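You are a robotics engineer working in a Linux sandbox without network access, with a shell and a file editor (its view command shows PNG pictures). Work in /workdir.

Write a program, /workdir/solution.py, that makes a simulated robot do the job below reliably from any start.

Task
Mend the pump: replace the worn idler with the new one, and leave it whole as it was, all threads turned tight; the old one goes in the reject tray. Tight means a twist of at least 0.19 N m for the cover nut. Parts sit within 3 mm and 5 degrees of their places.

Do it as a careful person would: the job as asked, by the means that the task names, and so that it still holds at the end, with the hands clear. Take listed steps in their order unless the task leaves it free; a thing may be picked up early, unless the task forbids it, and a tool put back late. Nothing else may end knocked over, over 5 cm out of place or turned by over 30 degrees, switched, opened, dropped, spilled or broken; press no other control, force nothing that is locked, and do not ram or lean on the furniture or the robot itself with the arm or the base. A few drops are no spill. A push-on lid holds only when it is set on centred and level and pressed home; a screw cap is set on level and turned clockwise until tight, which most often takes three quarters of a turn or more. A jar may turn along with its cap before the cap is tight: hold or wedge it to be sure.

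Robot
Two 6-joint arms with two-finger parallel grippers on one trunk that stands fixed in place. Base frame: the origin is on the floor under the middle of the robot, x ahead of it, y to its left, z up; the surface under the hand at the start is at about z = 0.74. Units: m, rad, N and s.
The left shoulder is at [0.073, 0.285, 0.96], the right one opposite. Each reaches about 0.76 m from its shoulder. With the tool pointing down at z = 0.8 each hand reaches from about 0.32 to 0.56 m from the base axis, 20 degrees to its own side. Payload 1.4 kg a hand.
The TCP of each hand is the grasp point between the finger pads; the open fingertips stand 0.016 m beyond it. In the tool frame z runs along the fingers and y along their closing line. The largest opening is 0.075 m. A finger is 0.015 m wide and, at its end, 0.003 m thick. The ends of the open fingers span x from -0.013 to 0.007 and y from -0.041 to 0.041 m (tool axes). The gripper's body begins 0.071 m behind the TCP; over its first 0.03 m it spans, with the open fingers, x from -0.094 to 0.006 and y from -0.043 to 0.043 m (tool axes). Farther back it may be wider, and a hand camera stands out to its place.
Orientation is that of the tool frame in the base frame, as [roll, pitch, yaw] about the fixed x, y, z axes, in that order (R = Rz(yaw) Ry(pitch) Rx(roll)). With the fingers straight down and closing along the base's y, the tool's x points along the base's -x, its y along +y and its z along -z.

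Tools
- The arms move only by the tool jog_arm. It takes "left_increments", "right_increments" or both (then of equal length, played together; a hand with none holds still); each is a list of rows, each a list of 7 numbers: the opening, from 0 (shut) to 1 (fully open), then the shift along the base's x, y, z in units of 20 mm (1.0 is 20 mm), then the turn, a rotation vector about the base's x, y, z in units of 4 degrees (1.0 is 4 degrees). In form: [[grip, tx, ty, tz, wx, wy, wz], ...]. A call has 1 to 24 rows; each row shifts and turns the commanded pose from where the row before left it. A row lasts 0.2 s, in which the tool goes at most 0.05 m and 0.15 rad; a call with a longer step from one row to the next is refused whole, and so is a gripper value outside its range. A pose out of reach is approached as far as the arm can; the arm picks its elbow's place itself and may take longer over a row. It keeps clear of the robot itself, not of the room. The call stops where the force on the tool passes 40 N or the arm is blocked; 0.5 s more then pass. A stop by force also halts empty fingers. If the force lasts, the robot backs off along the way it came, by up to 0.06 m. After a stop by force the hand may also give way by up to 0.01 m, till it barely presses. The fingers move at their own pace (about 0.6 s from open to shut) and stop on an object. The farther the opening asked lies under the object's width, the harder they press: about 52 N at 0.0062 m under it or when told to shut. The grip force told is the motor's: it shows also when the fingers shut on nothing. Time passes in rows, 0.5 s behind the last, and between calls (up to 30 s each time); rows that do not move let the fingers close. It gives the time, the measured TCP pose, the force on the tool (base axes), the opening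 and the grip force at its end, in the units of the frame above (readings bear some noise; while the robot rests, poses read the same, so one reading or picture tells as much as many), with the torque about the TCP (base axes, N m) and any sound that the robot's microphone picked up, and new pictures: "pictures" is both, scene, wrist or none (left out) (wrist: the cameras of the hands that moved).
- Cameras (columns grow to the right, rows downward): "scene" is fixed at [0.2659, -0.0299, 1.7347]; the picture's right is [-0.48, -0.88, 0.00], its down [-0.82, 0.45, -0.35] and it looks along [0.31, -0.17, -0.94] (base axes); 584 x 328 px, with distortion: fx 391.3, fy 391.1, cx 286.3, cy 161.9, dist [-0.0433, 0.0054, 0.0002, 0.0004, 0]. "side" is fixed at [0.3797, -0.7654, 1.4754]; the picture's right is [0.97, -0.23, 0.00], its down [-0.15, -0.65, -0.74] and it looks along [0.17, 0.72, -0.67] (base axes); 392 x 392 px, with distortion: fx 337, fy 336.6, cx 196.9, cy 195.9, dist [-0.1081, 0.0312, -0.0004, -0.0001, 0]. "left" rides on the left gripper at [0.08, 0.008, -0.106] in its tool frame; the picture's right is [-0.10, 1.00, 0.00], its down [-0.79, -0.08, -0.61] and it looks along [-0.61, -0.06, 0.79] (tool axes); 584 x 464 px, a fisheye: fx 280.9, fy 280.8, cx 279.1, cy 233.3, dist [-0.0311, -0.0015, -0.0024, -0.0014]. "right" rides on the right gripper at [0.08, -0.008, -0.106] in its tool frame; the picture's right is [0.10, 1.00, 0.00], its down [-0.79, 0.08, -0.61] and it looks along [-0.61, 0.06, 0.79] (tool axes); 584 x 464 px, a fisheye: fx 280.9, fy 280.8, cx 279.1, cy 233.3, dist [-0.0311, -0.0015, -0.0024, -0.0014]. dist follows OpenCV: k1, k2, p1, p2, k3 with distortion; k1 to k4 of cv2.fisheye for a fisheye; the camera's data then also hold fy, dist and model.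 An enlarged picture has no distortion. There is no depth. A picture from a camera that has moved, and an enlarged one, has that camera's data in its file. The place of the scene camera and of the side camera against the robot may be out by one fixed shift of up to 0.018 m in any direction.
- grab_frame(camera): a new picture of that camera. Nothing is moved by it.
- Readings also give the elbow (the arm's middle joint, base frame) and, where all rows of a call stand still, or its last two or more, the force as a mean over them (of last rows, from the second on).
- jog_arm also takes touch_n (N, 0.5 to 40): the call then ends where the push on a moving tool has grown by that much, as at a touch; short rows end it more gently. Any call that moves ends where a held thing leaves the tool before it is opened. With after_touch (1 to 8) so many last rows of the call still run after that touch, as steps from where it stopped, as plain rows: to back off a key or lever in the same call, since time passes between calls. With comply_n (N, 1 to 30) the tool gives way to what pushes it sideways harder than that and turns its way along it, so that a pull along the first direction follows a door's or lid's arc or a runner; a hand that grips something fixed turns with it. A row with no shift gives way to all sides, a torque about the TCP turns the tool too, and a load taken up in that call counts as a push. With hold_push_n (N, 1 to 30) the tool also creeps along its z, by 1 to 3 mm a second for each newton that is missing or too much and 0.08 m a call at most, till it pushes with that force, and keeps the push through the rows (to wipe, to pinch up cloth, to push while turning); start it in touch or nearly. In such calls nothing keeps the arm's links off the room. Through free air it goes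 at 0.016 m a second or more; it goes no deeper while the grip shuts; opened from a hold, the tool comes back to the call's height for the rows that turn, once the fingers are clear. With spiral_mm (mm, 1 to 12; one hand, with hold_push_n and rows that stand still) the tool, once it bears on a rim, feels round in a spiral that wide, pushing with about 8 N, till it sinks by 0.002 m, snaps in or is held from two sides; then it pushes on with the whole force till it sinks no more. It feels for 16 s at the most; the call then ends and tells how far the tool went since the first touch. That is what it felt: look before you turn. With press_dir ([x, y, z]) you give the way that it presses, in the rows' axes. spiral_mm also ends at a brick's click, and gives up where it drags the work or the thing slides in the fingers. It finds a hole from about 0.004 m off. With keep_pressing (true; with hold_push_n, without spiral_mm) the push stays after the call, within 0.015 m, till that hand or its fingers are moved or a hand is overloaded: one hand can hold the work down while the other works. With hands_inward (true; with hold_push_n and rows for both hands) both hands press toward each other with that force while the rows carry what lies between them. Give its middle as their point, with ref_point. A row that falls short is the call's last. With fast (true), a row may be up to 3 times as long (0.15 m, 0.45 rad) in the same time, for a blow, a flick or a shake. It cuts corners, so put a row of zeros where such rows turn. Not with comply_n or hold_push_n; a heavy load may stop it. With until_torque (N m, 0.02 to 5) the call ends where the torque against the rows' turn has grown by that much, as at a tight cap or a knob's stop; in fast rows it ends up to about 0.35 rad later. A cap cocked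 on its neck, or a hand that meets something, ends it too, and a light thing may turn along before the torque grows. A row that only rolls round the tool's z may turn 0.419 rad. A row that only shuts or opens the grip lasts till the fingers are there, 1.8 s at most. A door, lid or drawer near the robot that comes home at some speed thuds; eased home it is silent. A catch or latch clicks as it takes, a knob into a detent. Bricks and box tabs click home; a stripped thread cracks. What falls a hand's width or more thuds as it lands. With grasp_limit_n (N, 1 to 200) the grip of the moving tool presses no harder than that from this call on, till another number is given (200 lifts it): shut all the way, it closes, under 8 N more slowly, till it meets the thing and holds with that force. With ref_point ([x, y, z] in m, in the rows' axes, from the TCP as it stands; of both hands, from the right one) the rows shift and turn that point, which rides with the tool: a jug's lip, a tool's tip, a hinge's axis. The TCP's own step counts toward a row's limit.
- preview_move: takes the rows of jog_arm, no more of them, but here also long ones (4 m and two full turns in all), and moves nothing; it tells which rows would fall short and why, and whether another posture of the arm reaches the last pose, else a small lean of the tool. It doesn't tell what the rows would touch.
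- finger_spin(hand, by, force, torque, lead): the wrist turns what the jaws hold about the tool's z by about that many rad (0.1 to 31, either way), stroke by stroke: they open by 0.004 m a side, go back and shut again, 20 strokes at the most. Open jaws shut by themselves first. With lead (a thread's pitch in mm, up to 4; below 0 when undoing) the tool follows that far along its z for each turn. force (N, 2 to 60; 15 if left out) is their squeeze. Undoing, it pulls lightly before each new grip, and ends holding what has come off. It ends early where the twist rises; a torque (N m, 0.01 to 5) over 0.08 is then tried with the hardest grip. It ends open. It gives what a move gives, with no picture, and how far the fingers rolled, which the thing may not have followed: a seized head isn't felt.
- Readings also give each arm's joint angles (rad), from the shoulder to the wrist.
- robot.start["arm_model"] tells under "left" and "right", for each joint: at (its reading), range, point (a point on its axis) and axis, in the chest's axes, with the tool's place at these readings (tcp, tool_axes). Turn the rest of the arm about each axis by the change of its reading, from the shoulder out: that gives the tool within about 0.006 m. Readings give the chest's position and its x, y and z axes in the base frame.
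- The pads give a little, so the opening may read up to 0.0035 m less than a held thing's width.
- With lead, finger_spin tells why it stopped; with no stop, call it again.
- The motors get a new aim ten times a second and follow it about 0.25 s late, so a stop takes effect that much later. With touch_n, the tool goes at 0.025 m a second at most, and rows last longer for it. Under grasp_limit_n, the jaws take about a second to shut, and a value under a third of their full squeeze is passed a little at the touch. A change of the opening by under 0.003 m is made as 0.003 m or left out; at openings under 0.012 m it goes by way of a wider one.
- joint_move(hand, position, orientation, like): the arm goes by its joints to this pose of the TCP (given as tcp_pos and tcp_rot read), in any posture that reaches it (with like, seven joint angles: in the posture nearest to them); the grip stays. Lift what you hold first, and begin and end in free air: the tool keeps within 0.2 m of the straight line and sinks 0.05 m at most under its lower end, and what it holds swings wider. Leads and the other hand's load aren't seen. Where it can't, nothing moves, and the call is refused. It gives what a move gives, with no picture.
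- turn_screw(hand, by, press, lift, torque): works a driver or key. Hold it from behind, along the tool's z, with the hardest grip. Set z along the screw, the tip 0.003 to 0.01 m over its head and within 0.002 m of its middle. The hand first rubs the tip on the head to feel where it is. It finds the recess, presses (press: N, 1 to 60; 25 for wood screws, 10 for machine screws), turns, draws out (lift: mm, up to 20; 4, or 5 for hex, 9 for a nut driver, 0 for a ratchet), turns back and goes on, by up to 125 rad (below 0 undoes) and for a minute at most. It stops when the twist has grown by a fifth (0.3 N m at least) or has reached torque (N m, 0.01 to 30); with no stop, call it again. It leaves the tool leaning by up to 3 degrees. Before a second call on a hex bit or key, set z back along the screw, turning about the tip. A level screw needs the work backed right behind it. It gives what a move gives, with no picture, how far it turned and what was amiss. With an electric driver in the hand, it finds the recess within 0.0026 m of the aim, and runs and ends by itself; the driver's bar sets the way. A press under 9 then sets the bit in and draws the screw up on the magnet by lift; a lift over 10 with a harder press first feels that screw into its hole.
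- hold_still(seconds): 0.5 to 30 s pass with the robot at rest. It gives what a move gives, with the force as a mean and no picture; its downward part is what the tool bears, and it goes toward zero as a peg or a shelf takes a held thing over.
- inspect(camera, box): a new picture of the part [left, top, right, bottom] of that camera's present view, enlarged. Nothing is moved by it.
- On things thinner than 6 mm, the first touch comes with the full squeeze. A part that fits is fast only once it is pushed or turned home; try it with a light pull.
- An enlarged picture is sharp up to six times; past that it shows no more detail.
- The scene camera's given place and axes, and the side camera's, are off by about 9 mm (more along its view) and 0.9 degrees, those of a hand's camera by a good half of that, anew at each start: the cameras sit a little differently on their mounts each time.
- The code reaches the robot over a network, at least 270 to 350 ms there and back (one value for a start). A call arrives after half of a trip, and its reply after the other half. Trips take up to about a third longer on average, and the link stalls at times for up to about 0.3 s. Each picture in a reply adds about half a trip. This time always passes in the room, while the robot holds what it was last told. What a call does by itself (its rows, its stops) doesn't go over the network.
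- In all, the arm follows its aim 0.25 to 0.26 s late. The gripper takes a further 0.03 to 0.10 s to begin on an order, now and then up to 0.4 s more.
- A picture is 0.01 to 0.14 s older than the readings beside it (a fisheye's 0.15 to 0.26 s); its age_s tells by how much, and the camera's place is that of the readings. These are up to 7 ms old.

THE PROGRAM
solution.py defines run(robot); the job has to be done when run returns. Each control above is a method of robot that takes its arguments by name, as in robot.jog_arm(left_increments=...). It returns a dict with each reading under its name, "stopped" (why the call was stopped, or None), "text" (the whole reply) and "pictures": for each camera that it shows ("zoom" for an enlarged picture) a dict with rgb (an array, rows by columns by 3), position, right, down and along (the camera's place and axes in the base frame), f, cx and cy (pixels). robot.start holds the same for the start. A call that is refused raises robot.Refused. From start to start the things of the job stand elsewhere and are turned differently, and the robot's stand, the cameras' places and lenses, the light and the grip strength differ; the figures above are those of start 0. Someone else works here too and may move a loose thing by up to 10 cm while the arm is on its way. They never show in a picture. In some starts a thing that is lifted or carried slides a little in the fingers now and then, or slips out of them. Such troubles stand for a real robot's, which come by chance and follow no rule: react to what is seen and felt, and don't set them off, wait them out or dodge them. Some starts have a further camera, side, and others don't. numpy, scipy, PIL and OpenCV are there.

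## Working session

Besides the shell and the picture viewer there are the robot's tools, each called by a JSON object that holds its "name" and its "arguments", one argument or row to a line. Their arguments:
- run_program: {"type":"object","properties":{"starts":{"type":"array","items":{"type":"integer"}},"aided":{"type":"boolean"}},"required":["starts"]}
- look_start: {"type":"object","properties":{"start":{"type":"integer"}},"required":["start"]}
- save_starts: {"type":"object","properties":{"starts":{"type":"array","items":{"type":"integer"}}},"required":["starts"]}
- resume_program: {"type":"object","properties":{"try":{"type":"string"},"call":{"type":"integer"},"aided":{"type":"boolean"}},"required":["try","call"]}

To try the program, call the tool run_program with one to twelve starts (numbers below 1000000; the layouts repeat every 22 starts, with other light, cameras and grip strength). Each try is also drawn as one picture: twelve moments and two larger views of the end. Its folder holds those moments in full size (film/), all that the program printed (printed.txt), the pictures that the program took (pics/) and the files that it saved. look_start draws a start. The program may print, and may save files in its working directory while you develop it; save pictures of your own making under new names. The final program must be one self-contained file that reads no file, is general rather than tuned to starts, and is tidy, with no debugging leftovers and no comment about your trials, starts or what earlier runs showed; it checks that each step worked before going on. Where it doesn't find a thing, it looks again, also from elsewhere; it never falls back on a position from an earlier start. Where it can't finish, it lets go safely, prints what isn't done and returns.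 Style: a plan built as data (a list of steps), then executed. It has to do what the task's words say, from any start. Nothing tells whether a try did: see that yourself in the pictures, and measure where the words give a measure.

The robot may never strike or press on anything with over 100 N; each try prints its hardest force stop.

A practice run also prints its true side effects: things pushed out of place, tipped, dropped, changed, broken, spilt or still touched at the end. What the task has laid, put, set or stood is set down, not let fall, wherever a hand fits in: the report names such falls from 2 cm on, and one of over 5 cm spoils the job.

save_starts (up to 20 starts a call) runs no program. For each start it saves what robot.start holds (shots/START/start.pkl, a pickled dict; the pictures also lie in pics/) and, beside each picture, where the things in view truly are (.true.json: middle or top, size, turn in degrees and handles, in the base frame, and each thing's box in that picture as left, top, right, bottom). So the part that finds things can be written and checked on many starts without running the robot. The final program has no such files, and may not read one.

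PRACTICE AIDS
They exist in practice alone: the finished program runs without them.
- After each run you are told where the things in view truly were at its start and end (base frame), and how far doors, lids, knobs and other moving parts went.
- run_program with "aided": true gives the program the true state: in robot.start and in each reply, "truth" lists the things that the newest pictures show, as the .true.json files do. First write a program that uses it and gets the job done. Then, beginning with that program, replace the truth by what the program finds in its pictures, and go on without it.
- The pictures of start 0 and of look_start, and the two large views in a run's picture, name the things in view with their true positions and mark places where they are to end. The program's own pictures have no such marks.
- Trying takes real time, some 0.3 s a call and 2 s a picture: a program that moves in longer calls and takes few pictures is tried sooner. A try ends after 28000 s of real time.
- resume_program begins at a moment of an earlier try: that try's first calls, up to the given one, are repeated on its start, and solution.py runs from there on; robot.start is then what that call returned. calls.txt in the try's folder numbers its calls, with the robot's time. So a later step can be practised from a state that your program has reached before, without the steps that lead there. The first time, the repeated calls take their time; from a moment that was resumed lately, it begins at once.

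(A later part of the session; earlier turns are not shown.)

View /workdir/dev/m1.png

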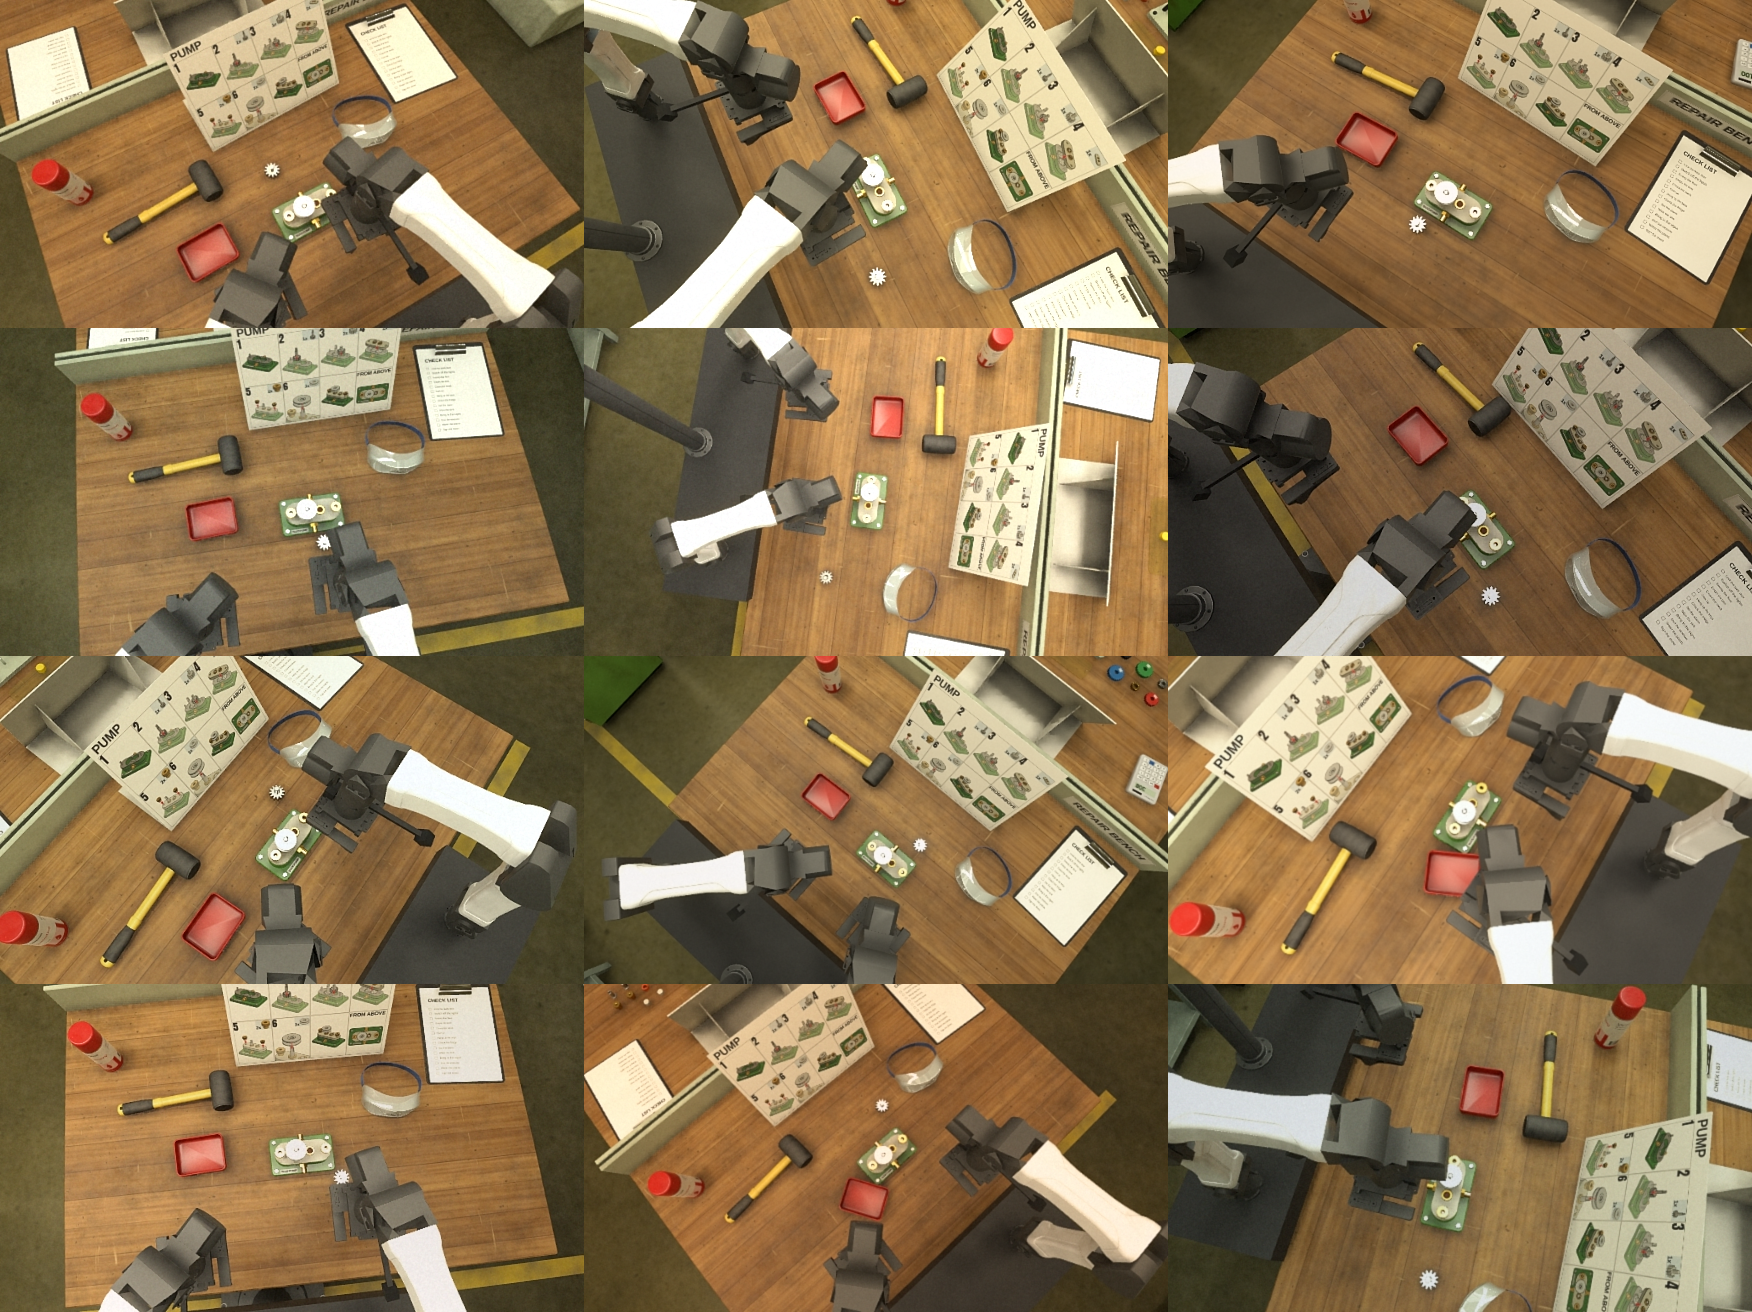

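View /workdir/dev/m2.png

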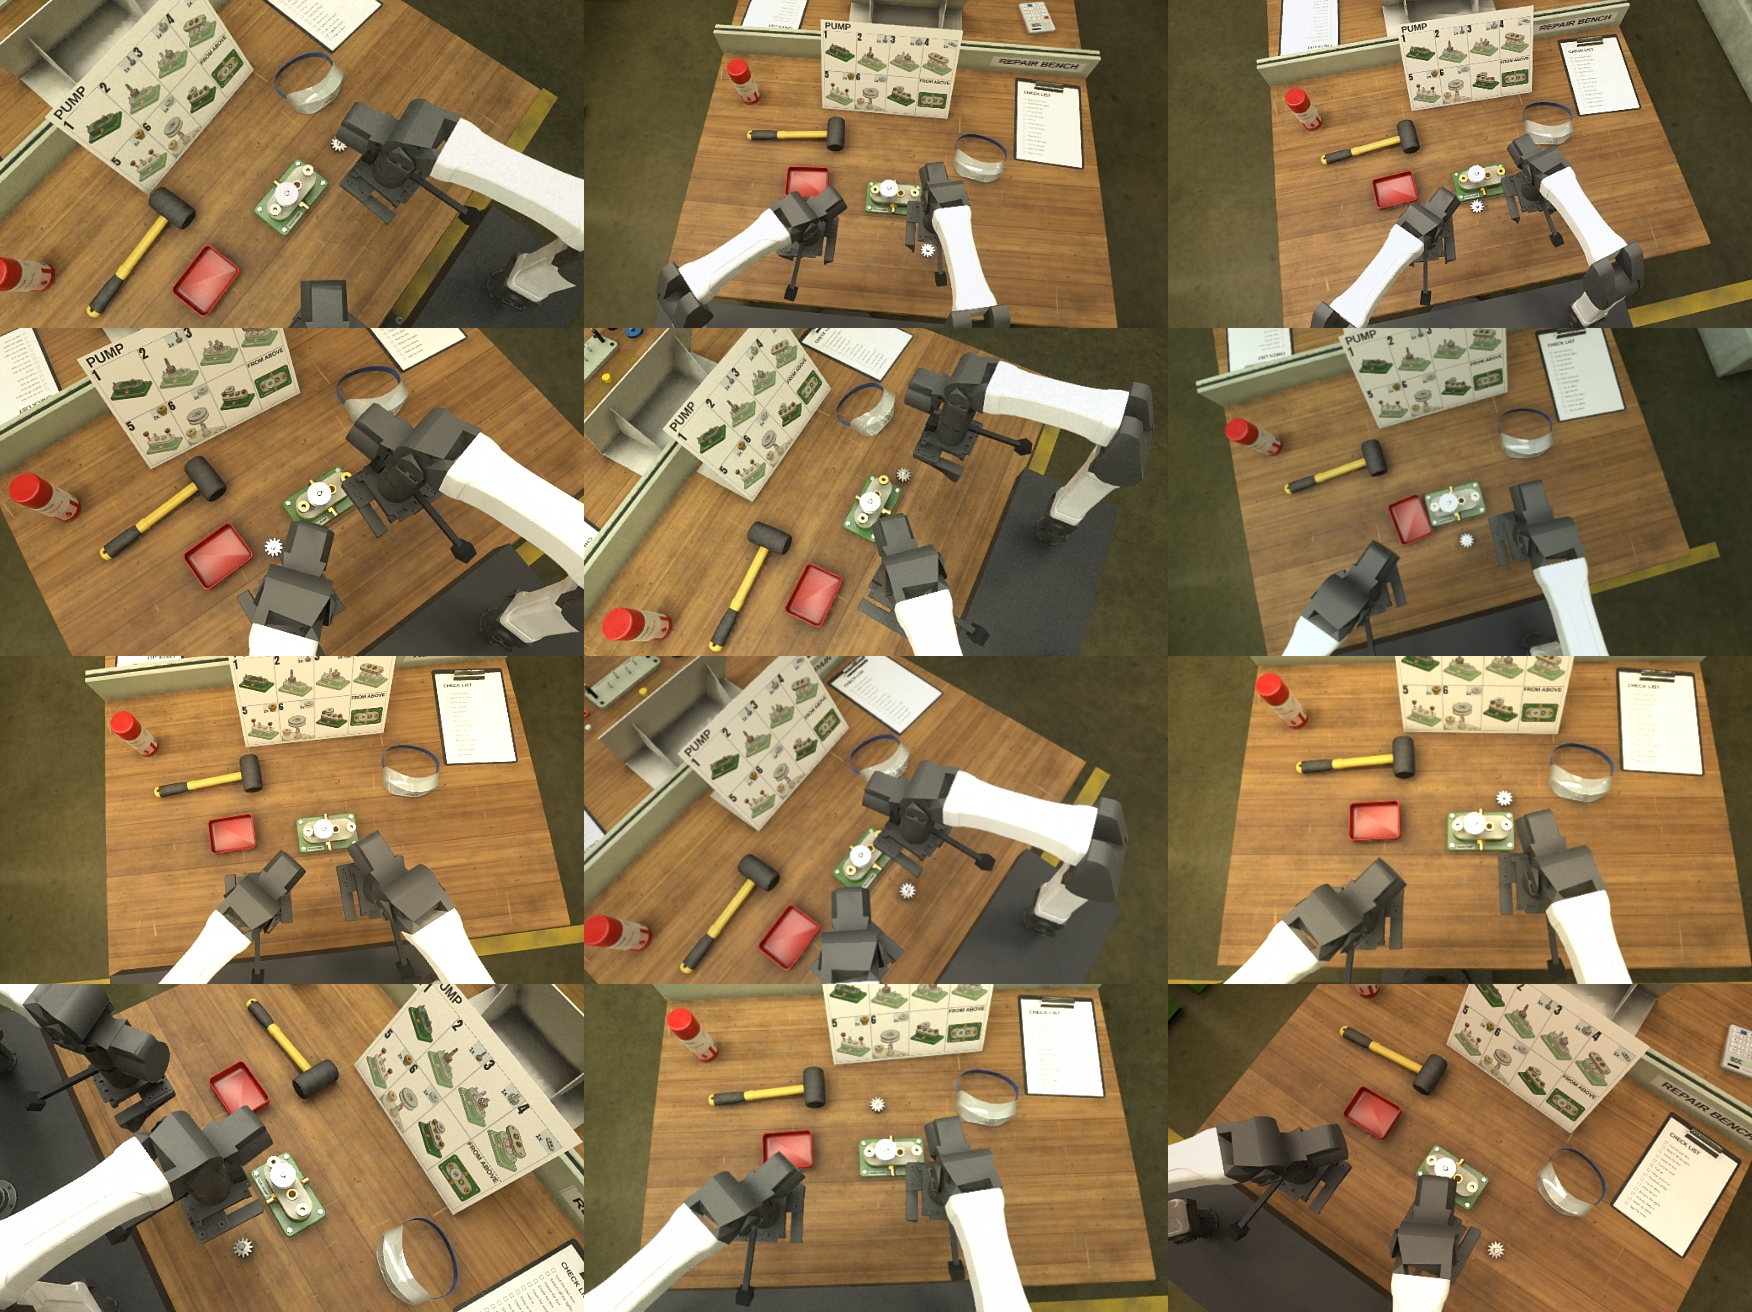

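```bash
cd /workdir; cat > solution.py <<'E'
import numpy as np
from PIL import Image
def proj(p,X):
    d=np.array(X)-p['position']; x,y,z=d@p['right'],d@p['down'],d@p['along']
    if p.get('model')=='fisheye':
        r=np.hypot(x,y); t=np.arctan2(r,z); k=p['dist']
        td=t*(1+k[0]*t**2+k[1]*t**4+k[2]*t**6+k[3]*t**8)
        return p['cx']+p['f']*td*x/r, p['cy']+p['f']*td*y/r
    return p['cx']+p['f']*x/z, p['cy']+p['f']*y/z
def zoom(robot,cam,p,X,h,name):
    u,v=proj(p,X)
    r=robot.inspect(camera=cam,box=[int(u-h),int(v-h),int(u+h),int(v+h)])
    z=r['pictures']['zoom']
    print(name,{k:(v if k!='rgb' else v.shape) for k,v in z.items()})
    print(r['text'])
    Image.fromarray(z['rgb']).save(name+'.png')
def run(robot):
    s=robot.start
    P=s['pictures']
    print(s.get('truth'))
    zoom(robot,'side',P['side'],[0.47,-0.1,0.8],40,'side_pump')
    zoom(robot,'scene',P['scene'],[0.47,-0.1,0.8],45,'scene_pump')
    for i,b in enumerate([[290,0,390,90],[360,20,460,120],[340,80,440,170],[410,60,510,170]]):
        r=robot.inspect(camera='scene',box=b)
        Image.fromarray(r['pictures']['zoom']['rgb']).save(f'card{i}.png')
    cur=np.array(s['right_tcp_pos'])
    def go(t):
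        nonlocal cur
        d=np.array(t)-cur; n=int(np.ceil(np.linalg.norm(d)/0.03))
        r=robot.jog_arm(right_increments=[[1,*(d/n/0.02),0,0,0]]*n+[[1,0,0,0,0,0,0]]*2,pictures='wrist')
        cur=np.array(t); print(r['text']); print(r.get('truth'))
        return r
    robot.jog_arm(left_increments=[[1,0,1.5,0,0,0,0]]*7)
    r=go([0.47,-0.1,0.92])
    zoom(robot,'right',r['pictures']['right'],[0.47,-0.1,0.8],100,'w1')
    r=go([0.36,-0.1,0.84])
    zoom(robot,'right',r['pictures']['right'],[0.47,-0.1,0.8],100,'w2')
    zoom(robot,'right',r['pictures']['right'],[0.385,-0.055,0.76],50,'w3')
    r=go([0.40,-0.1,0.95])
    r=go([0.52,-0.1,0.89])
    zoom(robot,'right',r['pictures']['right'],[0.47,-0.1,0.8],130,'w4')
E
```

```text
(no output)
```

{"name": "run_program", "arguments": {
  "starts": [2],
  "aided": true
}}

```text
start 2: the program ran to its end; ended at 18 s after 15 calls; force stops 0; side effects: none; picture: runs/003_start2/film.png
truly, at the start (base frame, m): driving gear middle [0.47, -0.082, 0.801], turned -90.0 degrees; idler middle [0.385, -0.055, 0.76], turned -116.0 degrees; pump cover middle [0.47, -0.1, 0.792], turned -90.0 degrees; pump pulley middle [0.47, -0.082, 0.83], turned -90.0 degrees; cover nut middle [0.47, -0.042, 0.806], turned -90.0 degrees; cover nut middle [0.47, -0.158, 0.806], turned -90.0 degrees; worn idler middle [0.471, -0.119, 0.784], turned 75.0 degrees; pump scrap top [0.495, 0.17, 0.744], turned -87.0 degrees; reject tray middle [0.495, 0.17, 0.754], turned -87.0 degrees; safety goggles middle [0.625, -0.36, 0.777], turned -102.0 degrees
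truly, at the end (base frame, m): driving gear middle [0.47, -0.082, 0.801], turned -90.0 degrees; idler middle [0.385, -0.055, 0.76], turned -116.0 degrees; pump cover middle [0.47, -0.1, 0.792], turned -90.0 degrees; pump pulley middle [0.47, -0.082, 0.83], turned -90.0 degrees; cover nut middle [0.47, -0.042, 0.806], turned -90.0 degrees; cover nut middle [0.47, -0.158, 0.806], turned -90.0 degrees; worn idler middle [0.471, -0.119, 0.784], turned 75.0 degrees; pump scrap top [0.495, 0.17, 0.744], turned -87.0 degrees; safety goggles middle [0.625, -0.36, 0.777], turned -102.0 degrees; reject tray middle [0.495, 0.17, 0.754], turned -87.0 degrees; rubber mallet middle [0.655, 0.23, 0.769], turned -86.0 degrees; leaflet middle [0.848, -0.145, 0.873], turned -94.0 degrees
]
right_moment: [0.03, -0.08, -0.01]
right_gripper_width: 0.075
right_gripper_force: 0.0
right_joint angles: [0.393, 1.0, 0.0, 0.606, 1.494, 1.574, 0.41]
right_elbow: [0.284, -0.207, 1.103]
right hand out of reach, approached as far as the arm can: row 4 (row 4: joint 4 at its end (1 is at the shoulder); short by 0.018 m and 0.0 rad)
right joints allow a turn about the tool's z of: [1.571, -0.175]
chest position: [-0.0001, 0.0002, 0.9601]
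chest axes: [[1.0, 0.0, 0.0], [0.0, 1.0, 0.0], [0.0, 0.0, 1.0]]
[{'name': 'driving gear', 'centre': [0.47, -0.082, 0.801], 'size': [0.042, 0.042, 0.075], 'yaw': -90.0, 'tilt': 0, 'foot_top_z': [0.764, 0.839]}, {'name': 'idler', 'centre': [0.385, -0.055, 0.76], 'size': [0.042, 0.042, 0.04], 'yaw': -116.0, 'tilt': 0, 'foot_top_z': [0.74, 0.78]}, {'name': 'pump cover', 'centre': [0.47, -0.1, 0.792], 'size': [0.144, 0.058, 0.021], 'yaw': -90.0, 'tilt': 0, 'foot_top_z': [0.782, 0.803]}, {'name': 'pump pulley', 'centre': [0.47, -0.082, 0.83], 'size': [0.052, 0.052, 0.016], 'yaw': -90.0, 'tilt': 0, 'foot_top_z': [0.822, 0.838]}, {'name': 'cover nut', 'centre': [0.47, -0.042, 0.806], 'size': [0.026, 0.026, 0.021], 'yaw': -90.0, 'tilt': 0, 'foot_top_z': [0.796, 0.817]}, {'name': 'cover nut', 'centre': [0.47, -0.158, 0.806], 'size': [0.026, 0.026, 0.021], 'yaw': -90.0, 'tilt': 0, 'foot_top_z': [0.796, 0.817]}, {'name': 'worn idler', 'centre': [0.471, -0.119, 0.784], 'size': [0.042, 0.039, 0.04], 'yaw': 75.0, 'tilt': 0, 'foot_top_z': [0.764, 0.804]}, {'name': 'pump scrap', 'top': [0.495, 0.17, 0.744], 'size': [0.124, 0.094], 'yaw': -87.0}, {'name': 'safety goggles', 'centre': [0.625, -0.36, 0.777], 'size': [0.164, 0.159, 0.076], 'yaw': -102.0, 'tilt': 1, 'foot_top_z': [0.739, 0.816]}, {'name': 'reject tray', 'centre': [0.495, 0.17, 0.754], 'size': [0.13, 0.1, 0.028], 'yaw': -87.0, 'tilt': 0, 'foot_top_z': [0.74, 0.768]}, {'name': 'rubber mallet', 'centre': [0.655, 0.23, 0.769], 'size': [0.319, 0.101, 0.058], 'yaw': -86.0, 'tilt': 0, 'foot_top_z': [0.74, 0.798], 'handles': [[0.648, 0.33, 0.755]]}, {'name': 'leaflet', 'centre': [0.848, -0.145, 0.873], 'size': [0.42, 0.193, 0.265], 'yaw': -94.0, 'tilt': 0, 'foot_top_z': [0.74, 1.005]}]
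w4 {'position': array([ 0.3948, -0.1166,  1.0142]), 'right': array([-0.0813,  0.9966,  0.0102]), 'down': array([0.7618, 0.0555, 0.6454]), 'along': array([ 0.6427,  0.0603, -0.7638]), 'f': 403.1, 'cx': 262.7, 'cy': 530.7, 'age_s': 0.219, 'rgb': (584, 584, 3)}
1.44 times; it has an f, cx and cy of its own
```

```bash
cd /workdir; ls runs/003_start2 runs/003_start2/*/; cat runs/003_start2/calls.txt; grep -v "^\[{" runs/003_start2/printed.txt | head -120; cd runs/003_start2; python3 -c "
from PIL import Image
W=Image.new('RGB',(584*3,584*2))
for i,n in enumerate(['card0','card1','card2','card3','side_pump','scene_pump']):
    W.paste(Image.open(n+'.png'),(584*(i%3),584*(i//3)))
W.save('/workdir/dev/m1.png')
W=Image.new('RGB',(584*2,584*2))
for i,n in enumerate(['w1','w2','w3','w4']):
    W.paste(Image.open(n+'.png'),(584*(i%2),584*(i//2)))
W.save('/workdir/dev/m2.png')
"
```

```text
runs/003_start2:
calls.txt
card0.png
card1.png
card2.png
card3.png
film
film.png
pics
printed.txt
scene_pump.png
side_pump.png
solution.py
w1.png
w2.png
w3.png
w4.png

runs/003_start2/film/:
00_0s.png
01_0s.png
02_5s.png
03_5s.png
04_5s.png
05_12s.png
06_12s.png
07_18s.png
08_18s.png
09_18s.png
10_18s.png
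11_18s.png

runs/003_start2/pics/:
000_left.json
000_left.png
000_right.json
000_right.png
000_scene.json
000_scene.png
000_side.json
000_side.png
001_zoom.json
001_zoom.png
002_zoom.json
002_zoom.png
003_zoom.json
003_zoom.png
004_zoom.json
004_zoom.png
005_zoom.json
005_zoom.png
006_zoom.json
006_zoom.png
009_right.json
009_right.png
010_zoom.json
010_zoom.png
011_right.json
011_right.png
013_zoom.json
013_zoom.png
014_zoom.json
014_zoom.png
015_right.json
015_right.png
016_right.json
016_right.png
018_zoom.json
018_zoom.png
1 0.2 s inspect
2 0.7 s inspect
3 1.2 s inspect
4 1.7 s inspect
5 2.2 s inspect
6 2.8 s inspect
7 5.2 s jog_arm
8 9.2 s jog_arm
9 9.6 s inspect
10 12.2 s jog_arm
11 12.6 s inspect
12 13.3 s inspect
13 15.6 s jog_arm
14 17.5 s jog_arm
15 18.0 s inspect
side_pump {'position': array([ 1.0622, -0.5938,  1.3623]), 'right': array([0.5667, 0.8239, 0.    ]), 'down': array([ 0.4622, -0.3179, -0.8278]), 'along': array([-0.6821,  0.4691, -0.561 ]), 'f': 1570.8, 'cx': 77.7, 'cy': 141.4, 'age_s': 0.082, 'rgb': (392, 392, 3)}
4.86 times; it has an f, cx and cy of its own
scene_pump {'position': array([ 0.2929, -0.2363,  1.7641]), 'right': array([ 0.519 , -0.8548,  0.    ]), 'down': array([-0.8158, -0.4953, -0.2987]), 'along': array([ 0.2553,  0.155 , -0.9544]), 'f': 1547.4, 'cx': 333.0, 'cy': 46.7, 'age_s': 0.092, 'rgb': (327, 584, 3)}
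3.63 times; it has an f, cx and cy of its own
time_s: 9.2
left_tcp_pos: [0.2596, 0.2978, 0.9945]
left_tcp_rot: [-3.138, 0.003, 3.14]
left_force: [0.3, -0.3, 1.3]
left_moment: [0.05, -0.03, 0.02]
left_gripper_width: 0.075
left_gripper_force: 0.0
left_joint angles: [0.009, -0.112, 0.0, 1.873, 1.377, 1.567, 0.007]
left_elbow: [0.0498, 0.3, 1.2222]
right_tcp_pos: [0.4702, -0.1082, 0.9229]
right_tcp_rot: [3.128, 0.04, -3.142]
right_force: [-4.1, -2.0, -1.3]
right_moment: [0.08, -0.11, 0.03]
right_gripper_width: 0.075
right_gripper_force: 0.0
right_joint angles: [0.4, 0.96, 0.0, 0.639, 1.501, 1.573, 0.4]
right_elbow: [0.278, -0.2081, 1.1119]
right hand out of reach, approached as far as the arm can: row 16 (row 16: joint 4 at its end (1 is at the shoulder); short by 0.016 m and 0.0 rad)
right joints allow a turn about the tool's z of: [1.571, -0.175]
chest position: [-0.0001, 0.0002, 0.9601]
chest axes: [[1.0, 0.0, 0.0], [0.0, 1.0, 0.0], [0.0, 0.0, 1.0]]
w1 {'position': array([ 0.3863, -0.1177,  1.0239]), 'right': array([-0.0972,  0.9952,  0.0074]), 'down': array([0.7677, 0.0702, 0.637 ]), 'along': array([ 0.6334,  0.0676, -0.7709]), 'f': 620.0, 'cx': 265.7, 'cy': 572.8, 'age_s': 0.213, 'rgb': (584, 584, 3)}
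2.21 times; it has an f, cx and cy of its own
time_s: 12.2
left_tcp_pos: [0.2596, 0.2978, 0.9945]
left_tcp_rot: [-3.138, 0.003, 3.14]
left_force: [1.3, 0.4, -0.1]
left_mean force: [1.07, 0.17, 0.66]
left_moment: [0.05, -0.04, 0.02]
left_gripper_width: 0.075
left_gripper_force: 0.0
left_joint angles: [0.009, -0.112, 0.0, 1.873, 1.377, 1.567, 0.007]
left_elbow: [0.0498, 0.3, 1.2222]
right_tcp_pos: [0.3482, -0.112, 0.8436]
right_tcp_rot: [-3.133, -0.01, 3.141]
right_force: [2.2, 1.5, 0.0]
right_mean force: [1.85, 1.18, -0.9]
right_moment: [0.0, 0.04, 0.0]
right_gripper_width: 0.075
right_gripper_force: 0.0
right_joint angles: [0.517, 0.536, 0.0, 1.698, 0.922, 1.573, 0.517]
right_elbow: [0.195, -0.224, 1.187]
right joints allow a turn about the tool's z of: [1.571, -2.618]
chest position: [-0.0001, 0.0002, 0.9601]
chest axes: [[1.0, 0.0, 0.0], [0.0, 1.0, 0.0], [0.0, 0.0, 1.0]]
w2 {'position': array([ 0.2706, -0.1193,  0.9496]), 'right': array([-0.0973,  0.9952, -0.0076]), 'down': array([0.7934, 0.0821, 0.6032]), 'along': array([ 0.601 ,  0.0527, -0.7975]), 'f': 651.8, 'cx': 288.9, 'cy': 56.5, 'age_s': 0.235, 'rgb': (584, 584, 3)}
2.32 times; it has an f, cx and cy of its own
w3 {'position': array([ 0.2706, -0.1193,  0.9496]), 'right': array([-0.0973,  0.9952, -0.0076]), 'down': array([0.7934, 0.0821, 0.6032]), 'along': array([ 0.601 ,  0.0527, -0.7975]), 'f': 1474.5, 'cx': -84.2, 'cy': 427.8, 'age_s': 0.205, 'rgb': (584, 584, 3)}
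5.25 times; it has an f, cx and cy of its own
time_s: 15.6
left_tcp_pos: [0.2596, 0.2978, 0.9945]
left_tcp_rot: [-3.138, 0.003, 3.14]
left_force: [1.1, 0.2, 0.4]
left_mean force: [0.97, 0.15, 0.58]
left_moment: [0.06, 0.03, 0.02]
left_gripper_width: 0.075
left_gripper_force: 0.1
left_joint angles: [0.009, -0.112, 0.0, 1.873, 1.377, 1.567, 0.007]
left_elbow: [0.0498, 0.3, 1.2222]
right_tcp_pos: [0.3911, -0.1105, 0.9549]
right_tcp_rot: [-3.142, 0.007, 3.124]
right_force: [-4.5, -1.4, -1.3]
right_mean force: [-2.45, -0.9, -0.32]
right_moment: [0.04, 0.02, -0.04]
right_gripper_width: 0.075
right_gripper_force: 0.3
right_joint angles: [0.468, 0.588, 0.0, 1.161, 1.388, 1.574, 0.485]
right_elbow: [0.2091, -0.2251, 1.1799]
right joints allow a turn about the tool's z of: [1.571, -2.618]
chest position: [-0.0001, 0.0002, 0.9601]
chest axes: [[1.0, 0.0, 0.0], [0.0, 1.0, 0.0], [0.0, 0.0, 1.0]]
time_s: 17.5
left_tcp_pos: [0.2596, 0.2978, 0.9945]
left_tcp_rot: [-3.138, 0.003, 3.14]
left_force: [0.3, 0.0, 1.4]
left_moment: [0.03, -0.02, -0.01]
left_gripper_width: 0.075
left_gripper_force: 0.1
left_joint angles: [0.009, -0.112, 0.0, 1.873, 1.377, 1.567, 0.007]
left_elbow: [0.0498, 0.3, 1.2222]
right_tcp_pos: [0.4772, -0.1086, 0.9125]
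right_tcp_rot: [3.128, 0.04, 3.124]
right_force: [-2.5, -1.2, -0.7]
right_moment: [0.03, -0.08, -0.01]
right_gripper_width: 0.075
right_gripper_force: 0.0
right_joint angles: [0.393, 1.0, 0.0, 0.606, 1.494, 1.574, 0.41]
right_elbow: [0.284, -0.207, 1.103]
right hand out of reach, approached as far as the arm can: row 4 (row 4: joint 4 at its end (1 is at the shoulder); short by 0.018 m and 0.0 rad)
right joints allow a turn about the tool's z of: [1.571, -0.175]
chest position: [-0.0001, 0.0002, 0.9601]
chest axes: [[1.0, 0.0, 0.0], [0.0, 1.0, 0.0], [0.0, 0.0, 1.0]]
w4 {'position': array([ 0.3948, -0.1166,  1.0142]), 'right': array([-0.0813,  0.9966,  0.0102]), 'down': array([0.7618, 0.0555, 0.6454]), 'along': array([ 0.6427,  0.0603, -0.7638]), 'f': 403.1, 'cx': 262.7, 'cy': 530.7, 'age_s': 0.219, 'rgb': (584, 584, 3)}
1.44 times; it has an f, cx and cy of its own
```

View /workdir/dev/m1.png

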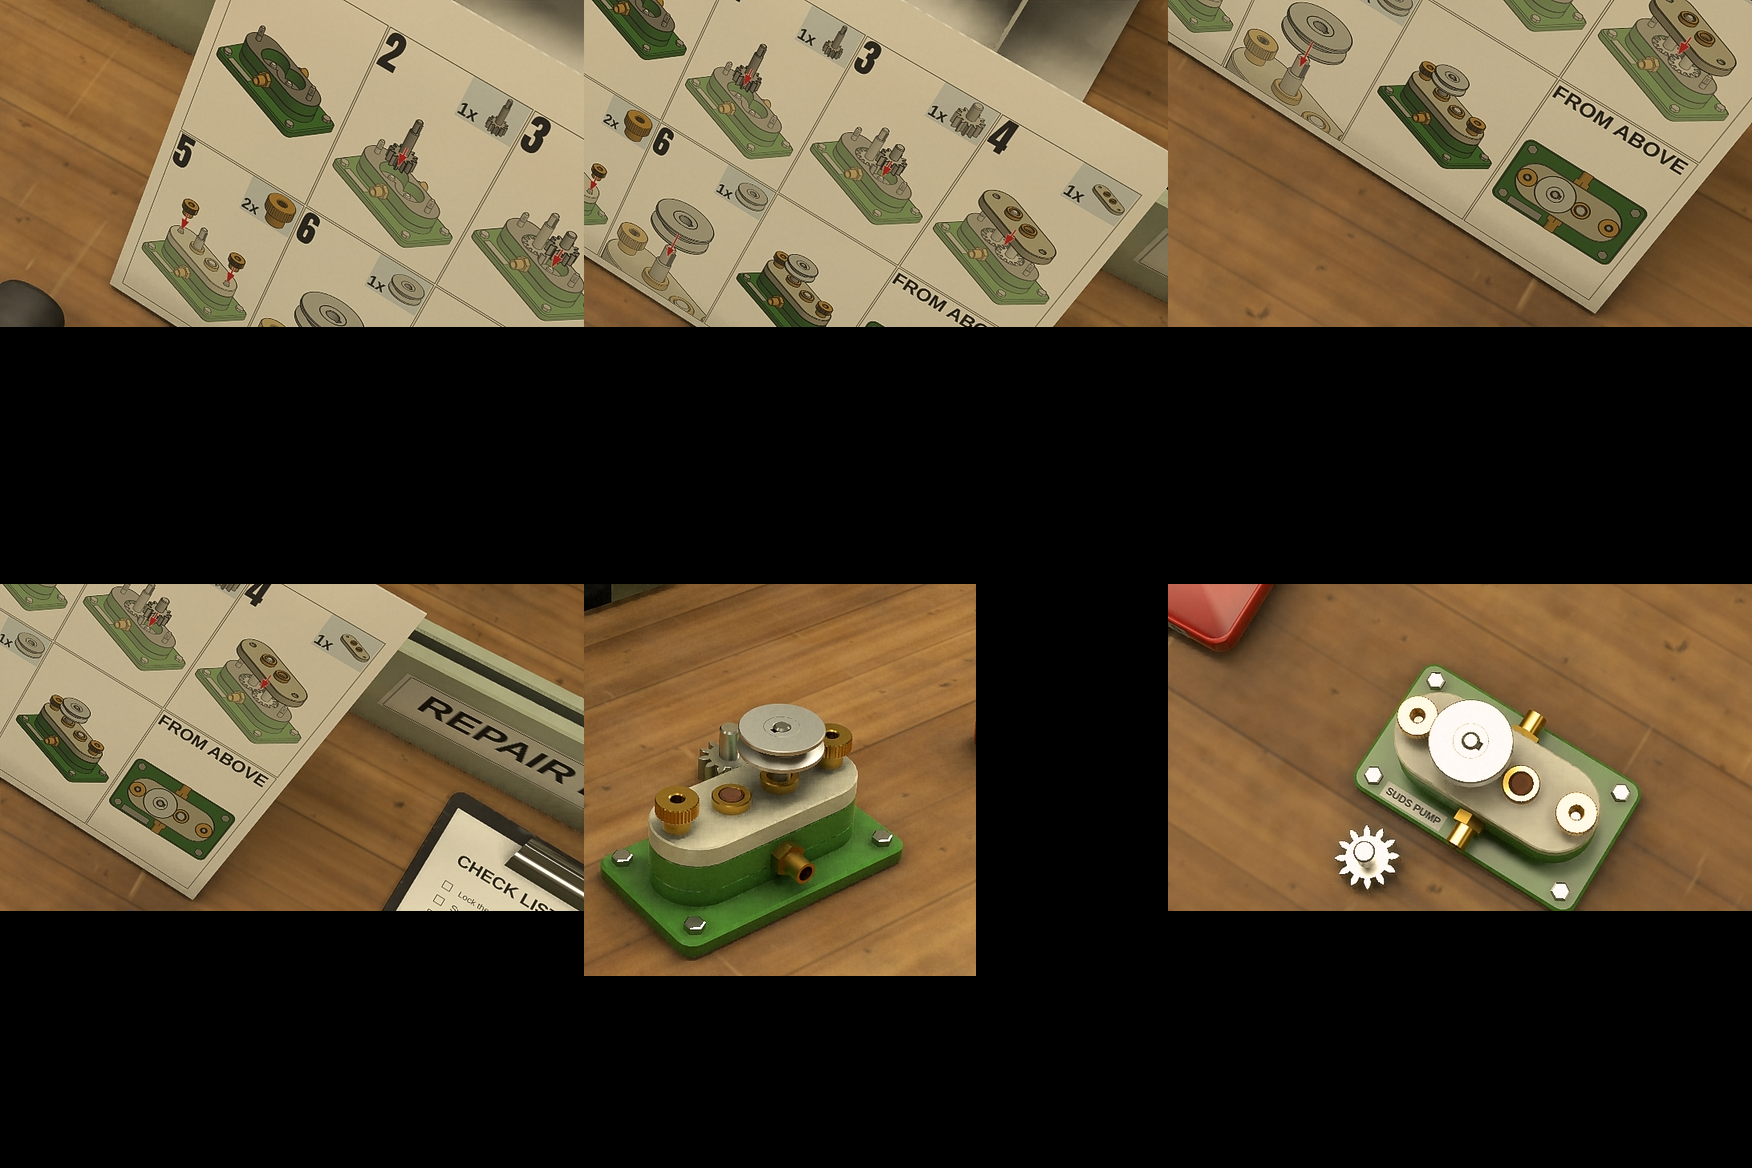

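View /workdir/dev/m2.png

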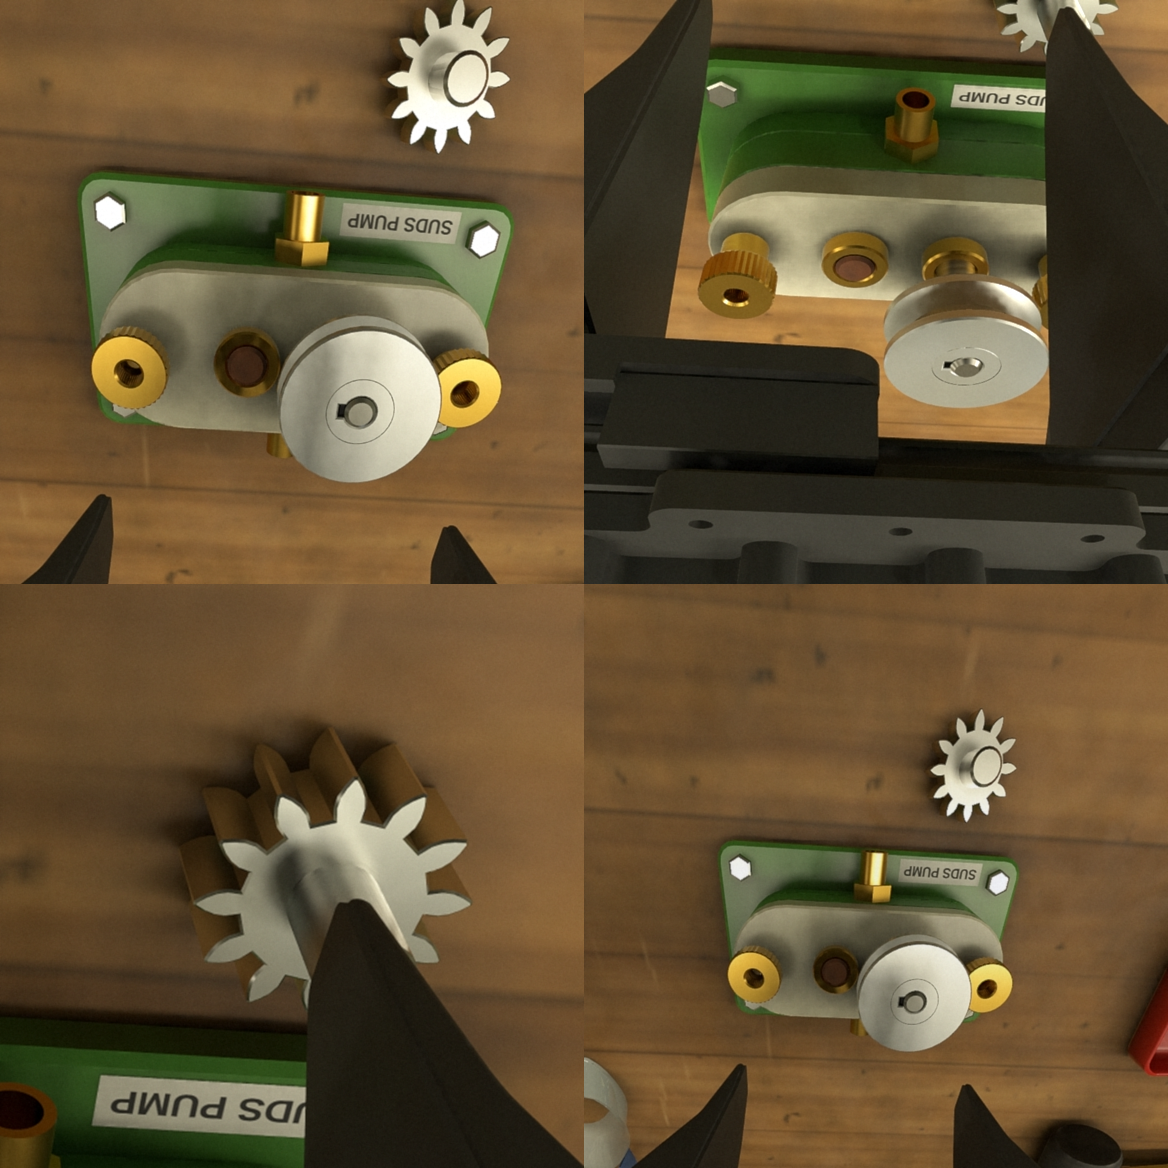

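View /workdir/runs/003_start2/film.png

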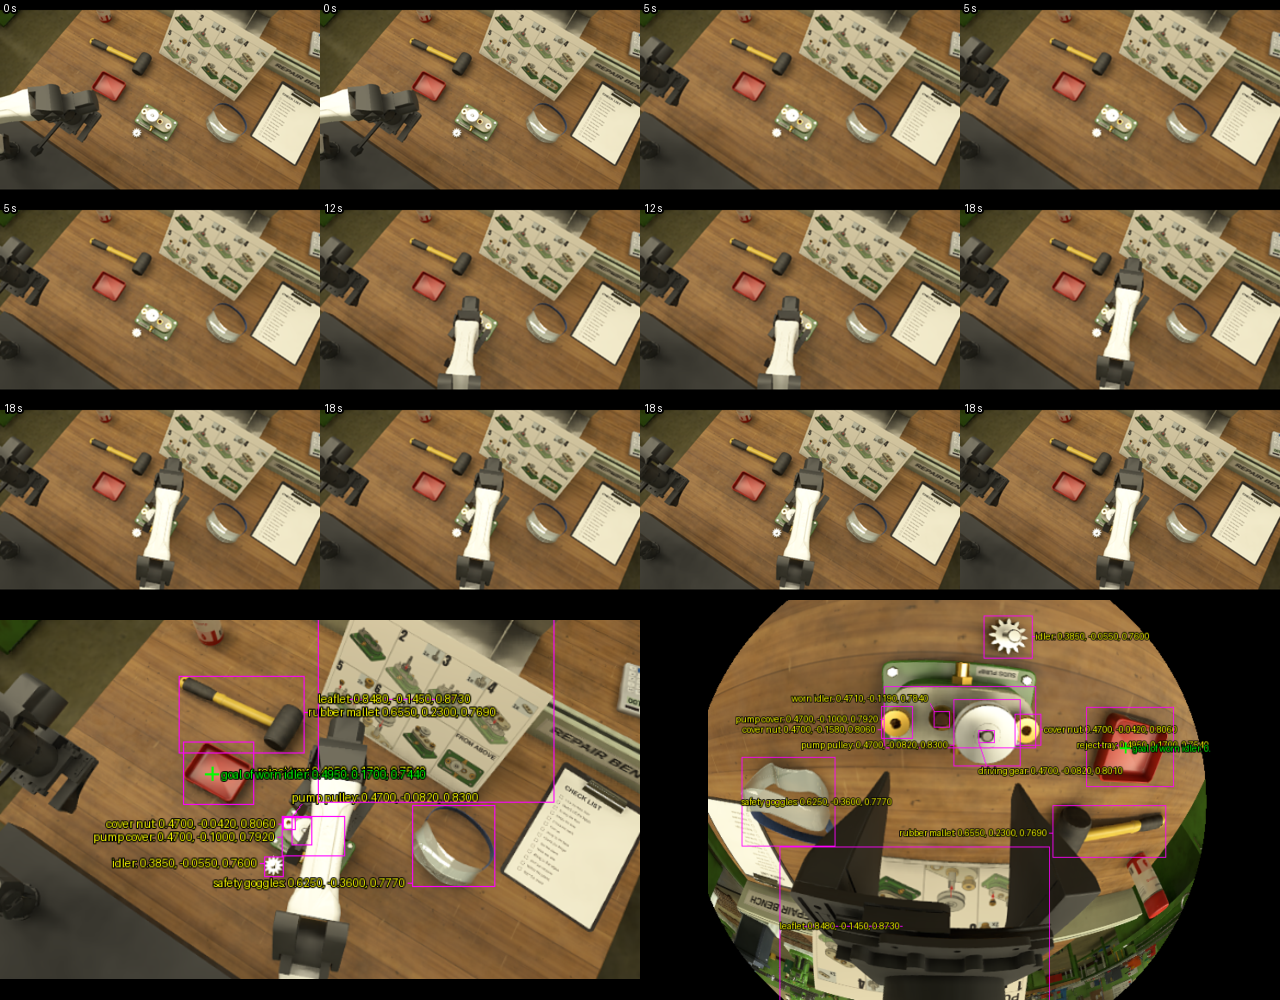

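```bash
cd /workdir
cat > dev/lib0.py <<'E'
import numpy as np, pickle
from scipy.spatial.transform import Rotation as Ro
def rot(v): return Ro.from_rotvec(v).as_matrix()
def rvec(R): return Ro.from_matrix(R).as_rotvec()
def rpy(e): return Ro.from_euler('xyz',e).as_matrix()
def down(yaw): return rpy([np.pi,0,yaw])
def proj(p,X):
    d=np.array(X)-p['position']; x,y,z=d@p['right'],d@p['down'],d@p['along']
    if p.get('model')=='fisheye':
        r=np.hypot(x,y); t=np.arctan2(r,z); k=p['dist']
        td=t*(1+k[0]*t**2+k[1]*t**4+k[2]*t**6+k[3]*t**8)
        return p['cx']+p['f']*td*x/r, p['cy']+p['f']*td*y/r
    return p['cx']+p['f']*x/z, p['cy']+p['f']*y/z
class Log:
    def __init__(s,robot): s.r=robot; s.start=robot.start; s.log=[('start',{},robot.start)]; s.Refused=robot.Refused
    def __getattr__(s,n):
        def f(**k):
            r=getattr(s.r,n)(**k); s.log.append((n,k,r)); return r
        return f
    def save(s): pickle.dump(s.log,open('log.pkl','wb'))
E
cat > solution.py <<'E'
import sys,os
print(os.getcwd(), os.listdir('.'), os.path.exists('/workdir/dev/lib0.py'))
sys.path.insert(0,'/workdir/dev')
from lib0 import *
def run(robot):
    robot=Log(robot)
    s=robot.start
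    T={t['name']:t for t in s['truth']}
    c=np.array(T['pump cover']['centre'])
    cur=np.array(s['right_tcp_pos']); R=rpy(s['right_tcp_rot'])
    def go(t,Rn,pic='wrist',g=1):
        nonlocal cur,R
        d=np.array(t)-cur; w=rvec(Rn@R.T); n=max(1,int(np.ceil(max(np.linalg.norm(d)/0.025,np.linalg.norm(w)/0.13))))
        rows=[[g,*(d/n/0.02),*(np.degrees(w)/n/4)]]*n+[[g,0,0,0,0,0,0]]*2
        r=robot.jog_arm(right_increments=rows,pictures=pic)
        cur=np.array(t); R=Rn
        print(np.round(cur,4),np.round(1000*(r['right_tcp_pos']-cur),1),np.round(np.degrees(rvec(rpy(r['right_tcp_rot'])@R.T)),2),r['right_joint angles'],r['right_force'],r['stopped'],'reach' in r['text'])
        return r
    def look(r,h=120):
        u,v=proj(r['pictures']['right'],c-[0,0,0.015])
        robot.inspect(camera='right',box=[int(max(0,u-h)),int(max(0,v-h)),int(min(584,u+h)),int(min(464,v+h))])
    robot.jog_arm(left_increments=[[1,0,1.5,0,0,0,0]]*9)
    for d,yaw in [((-0.06,0,0.93),180),((-0.02,0,0.88),180),((0,0.02,0.88),135),((0,0,0.88),100),((0,0.04,0.9),100),((0,-0.02,0.88),180),((0,-0.03,0.88),230),((0,-0.05,0.89),270),((0,0,0.87),270)]:
        look(go([c[0]+d[0],c[1]+d[1],d[2]],down(np.radians(yaw))))
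    p0=cur.copy()
    for ax in range(3):
        for k in [1,2,3,4,5,4,3,2,1,0,-1,-2,-3,-2,-1,0]:
            p=p0.copy(); p[ax]+=0.003*k
            r=go(p,R,'wrist' if k in(5,-3,1) else 'none')
            if k in (5,-3,1): look(r,140)
    for g in (0.7,0.35,0.17,0):
        go(cur,R,'none',g); go(cur,R,'wrist',g)
        robot.inspect(camera='right',box=[180,150,380,300])
    robot.save()
E
```

```text
(no output)
```

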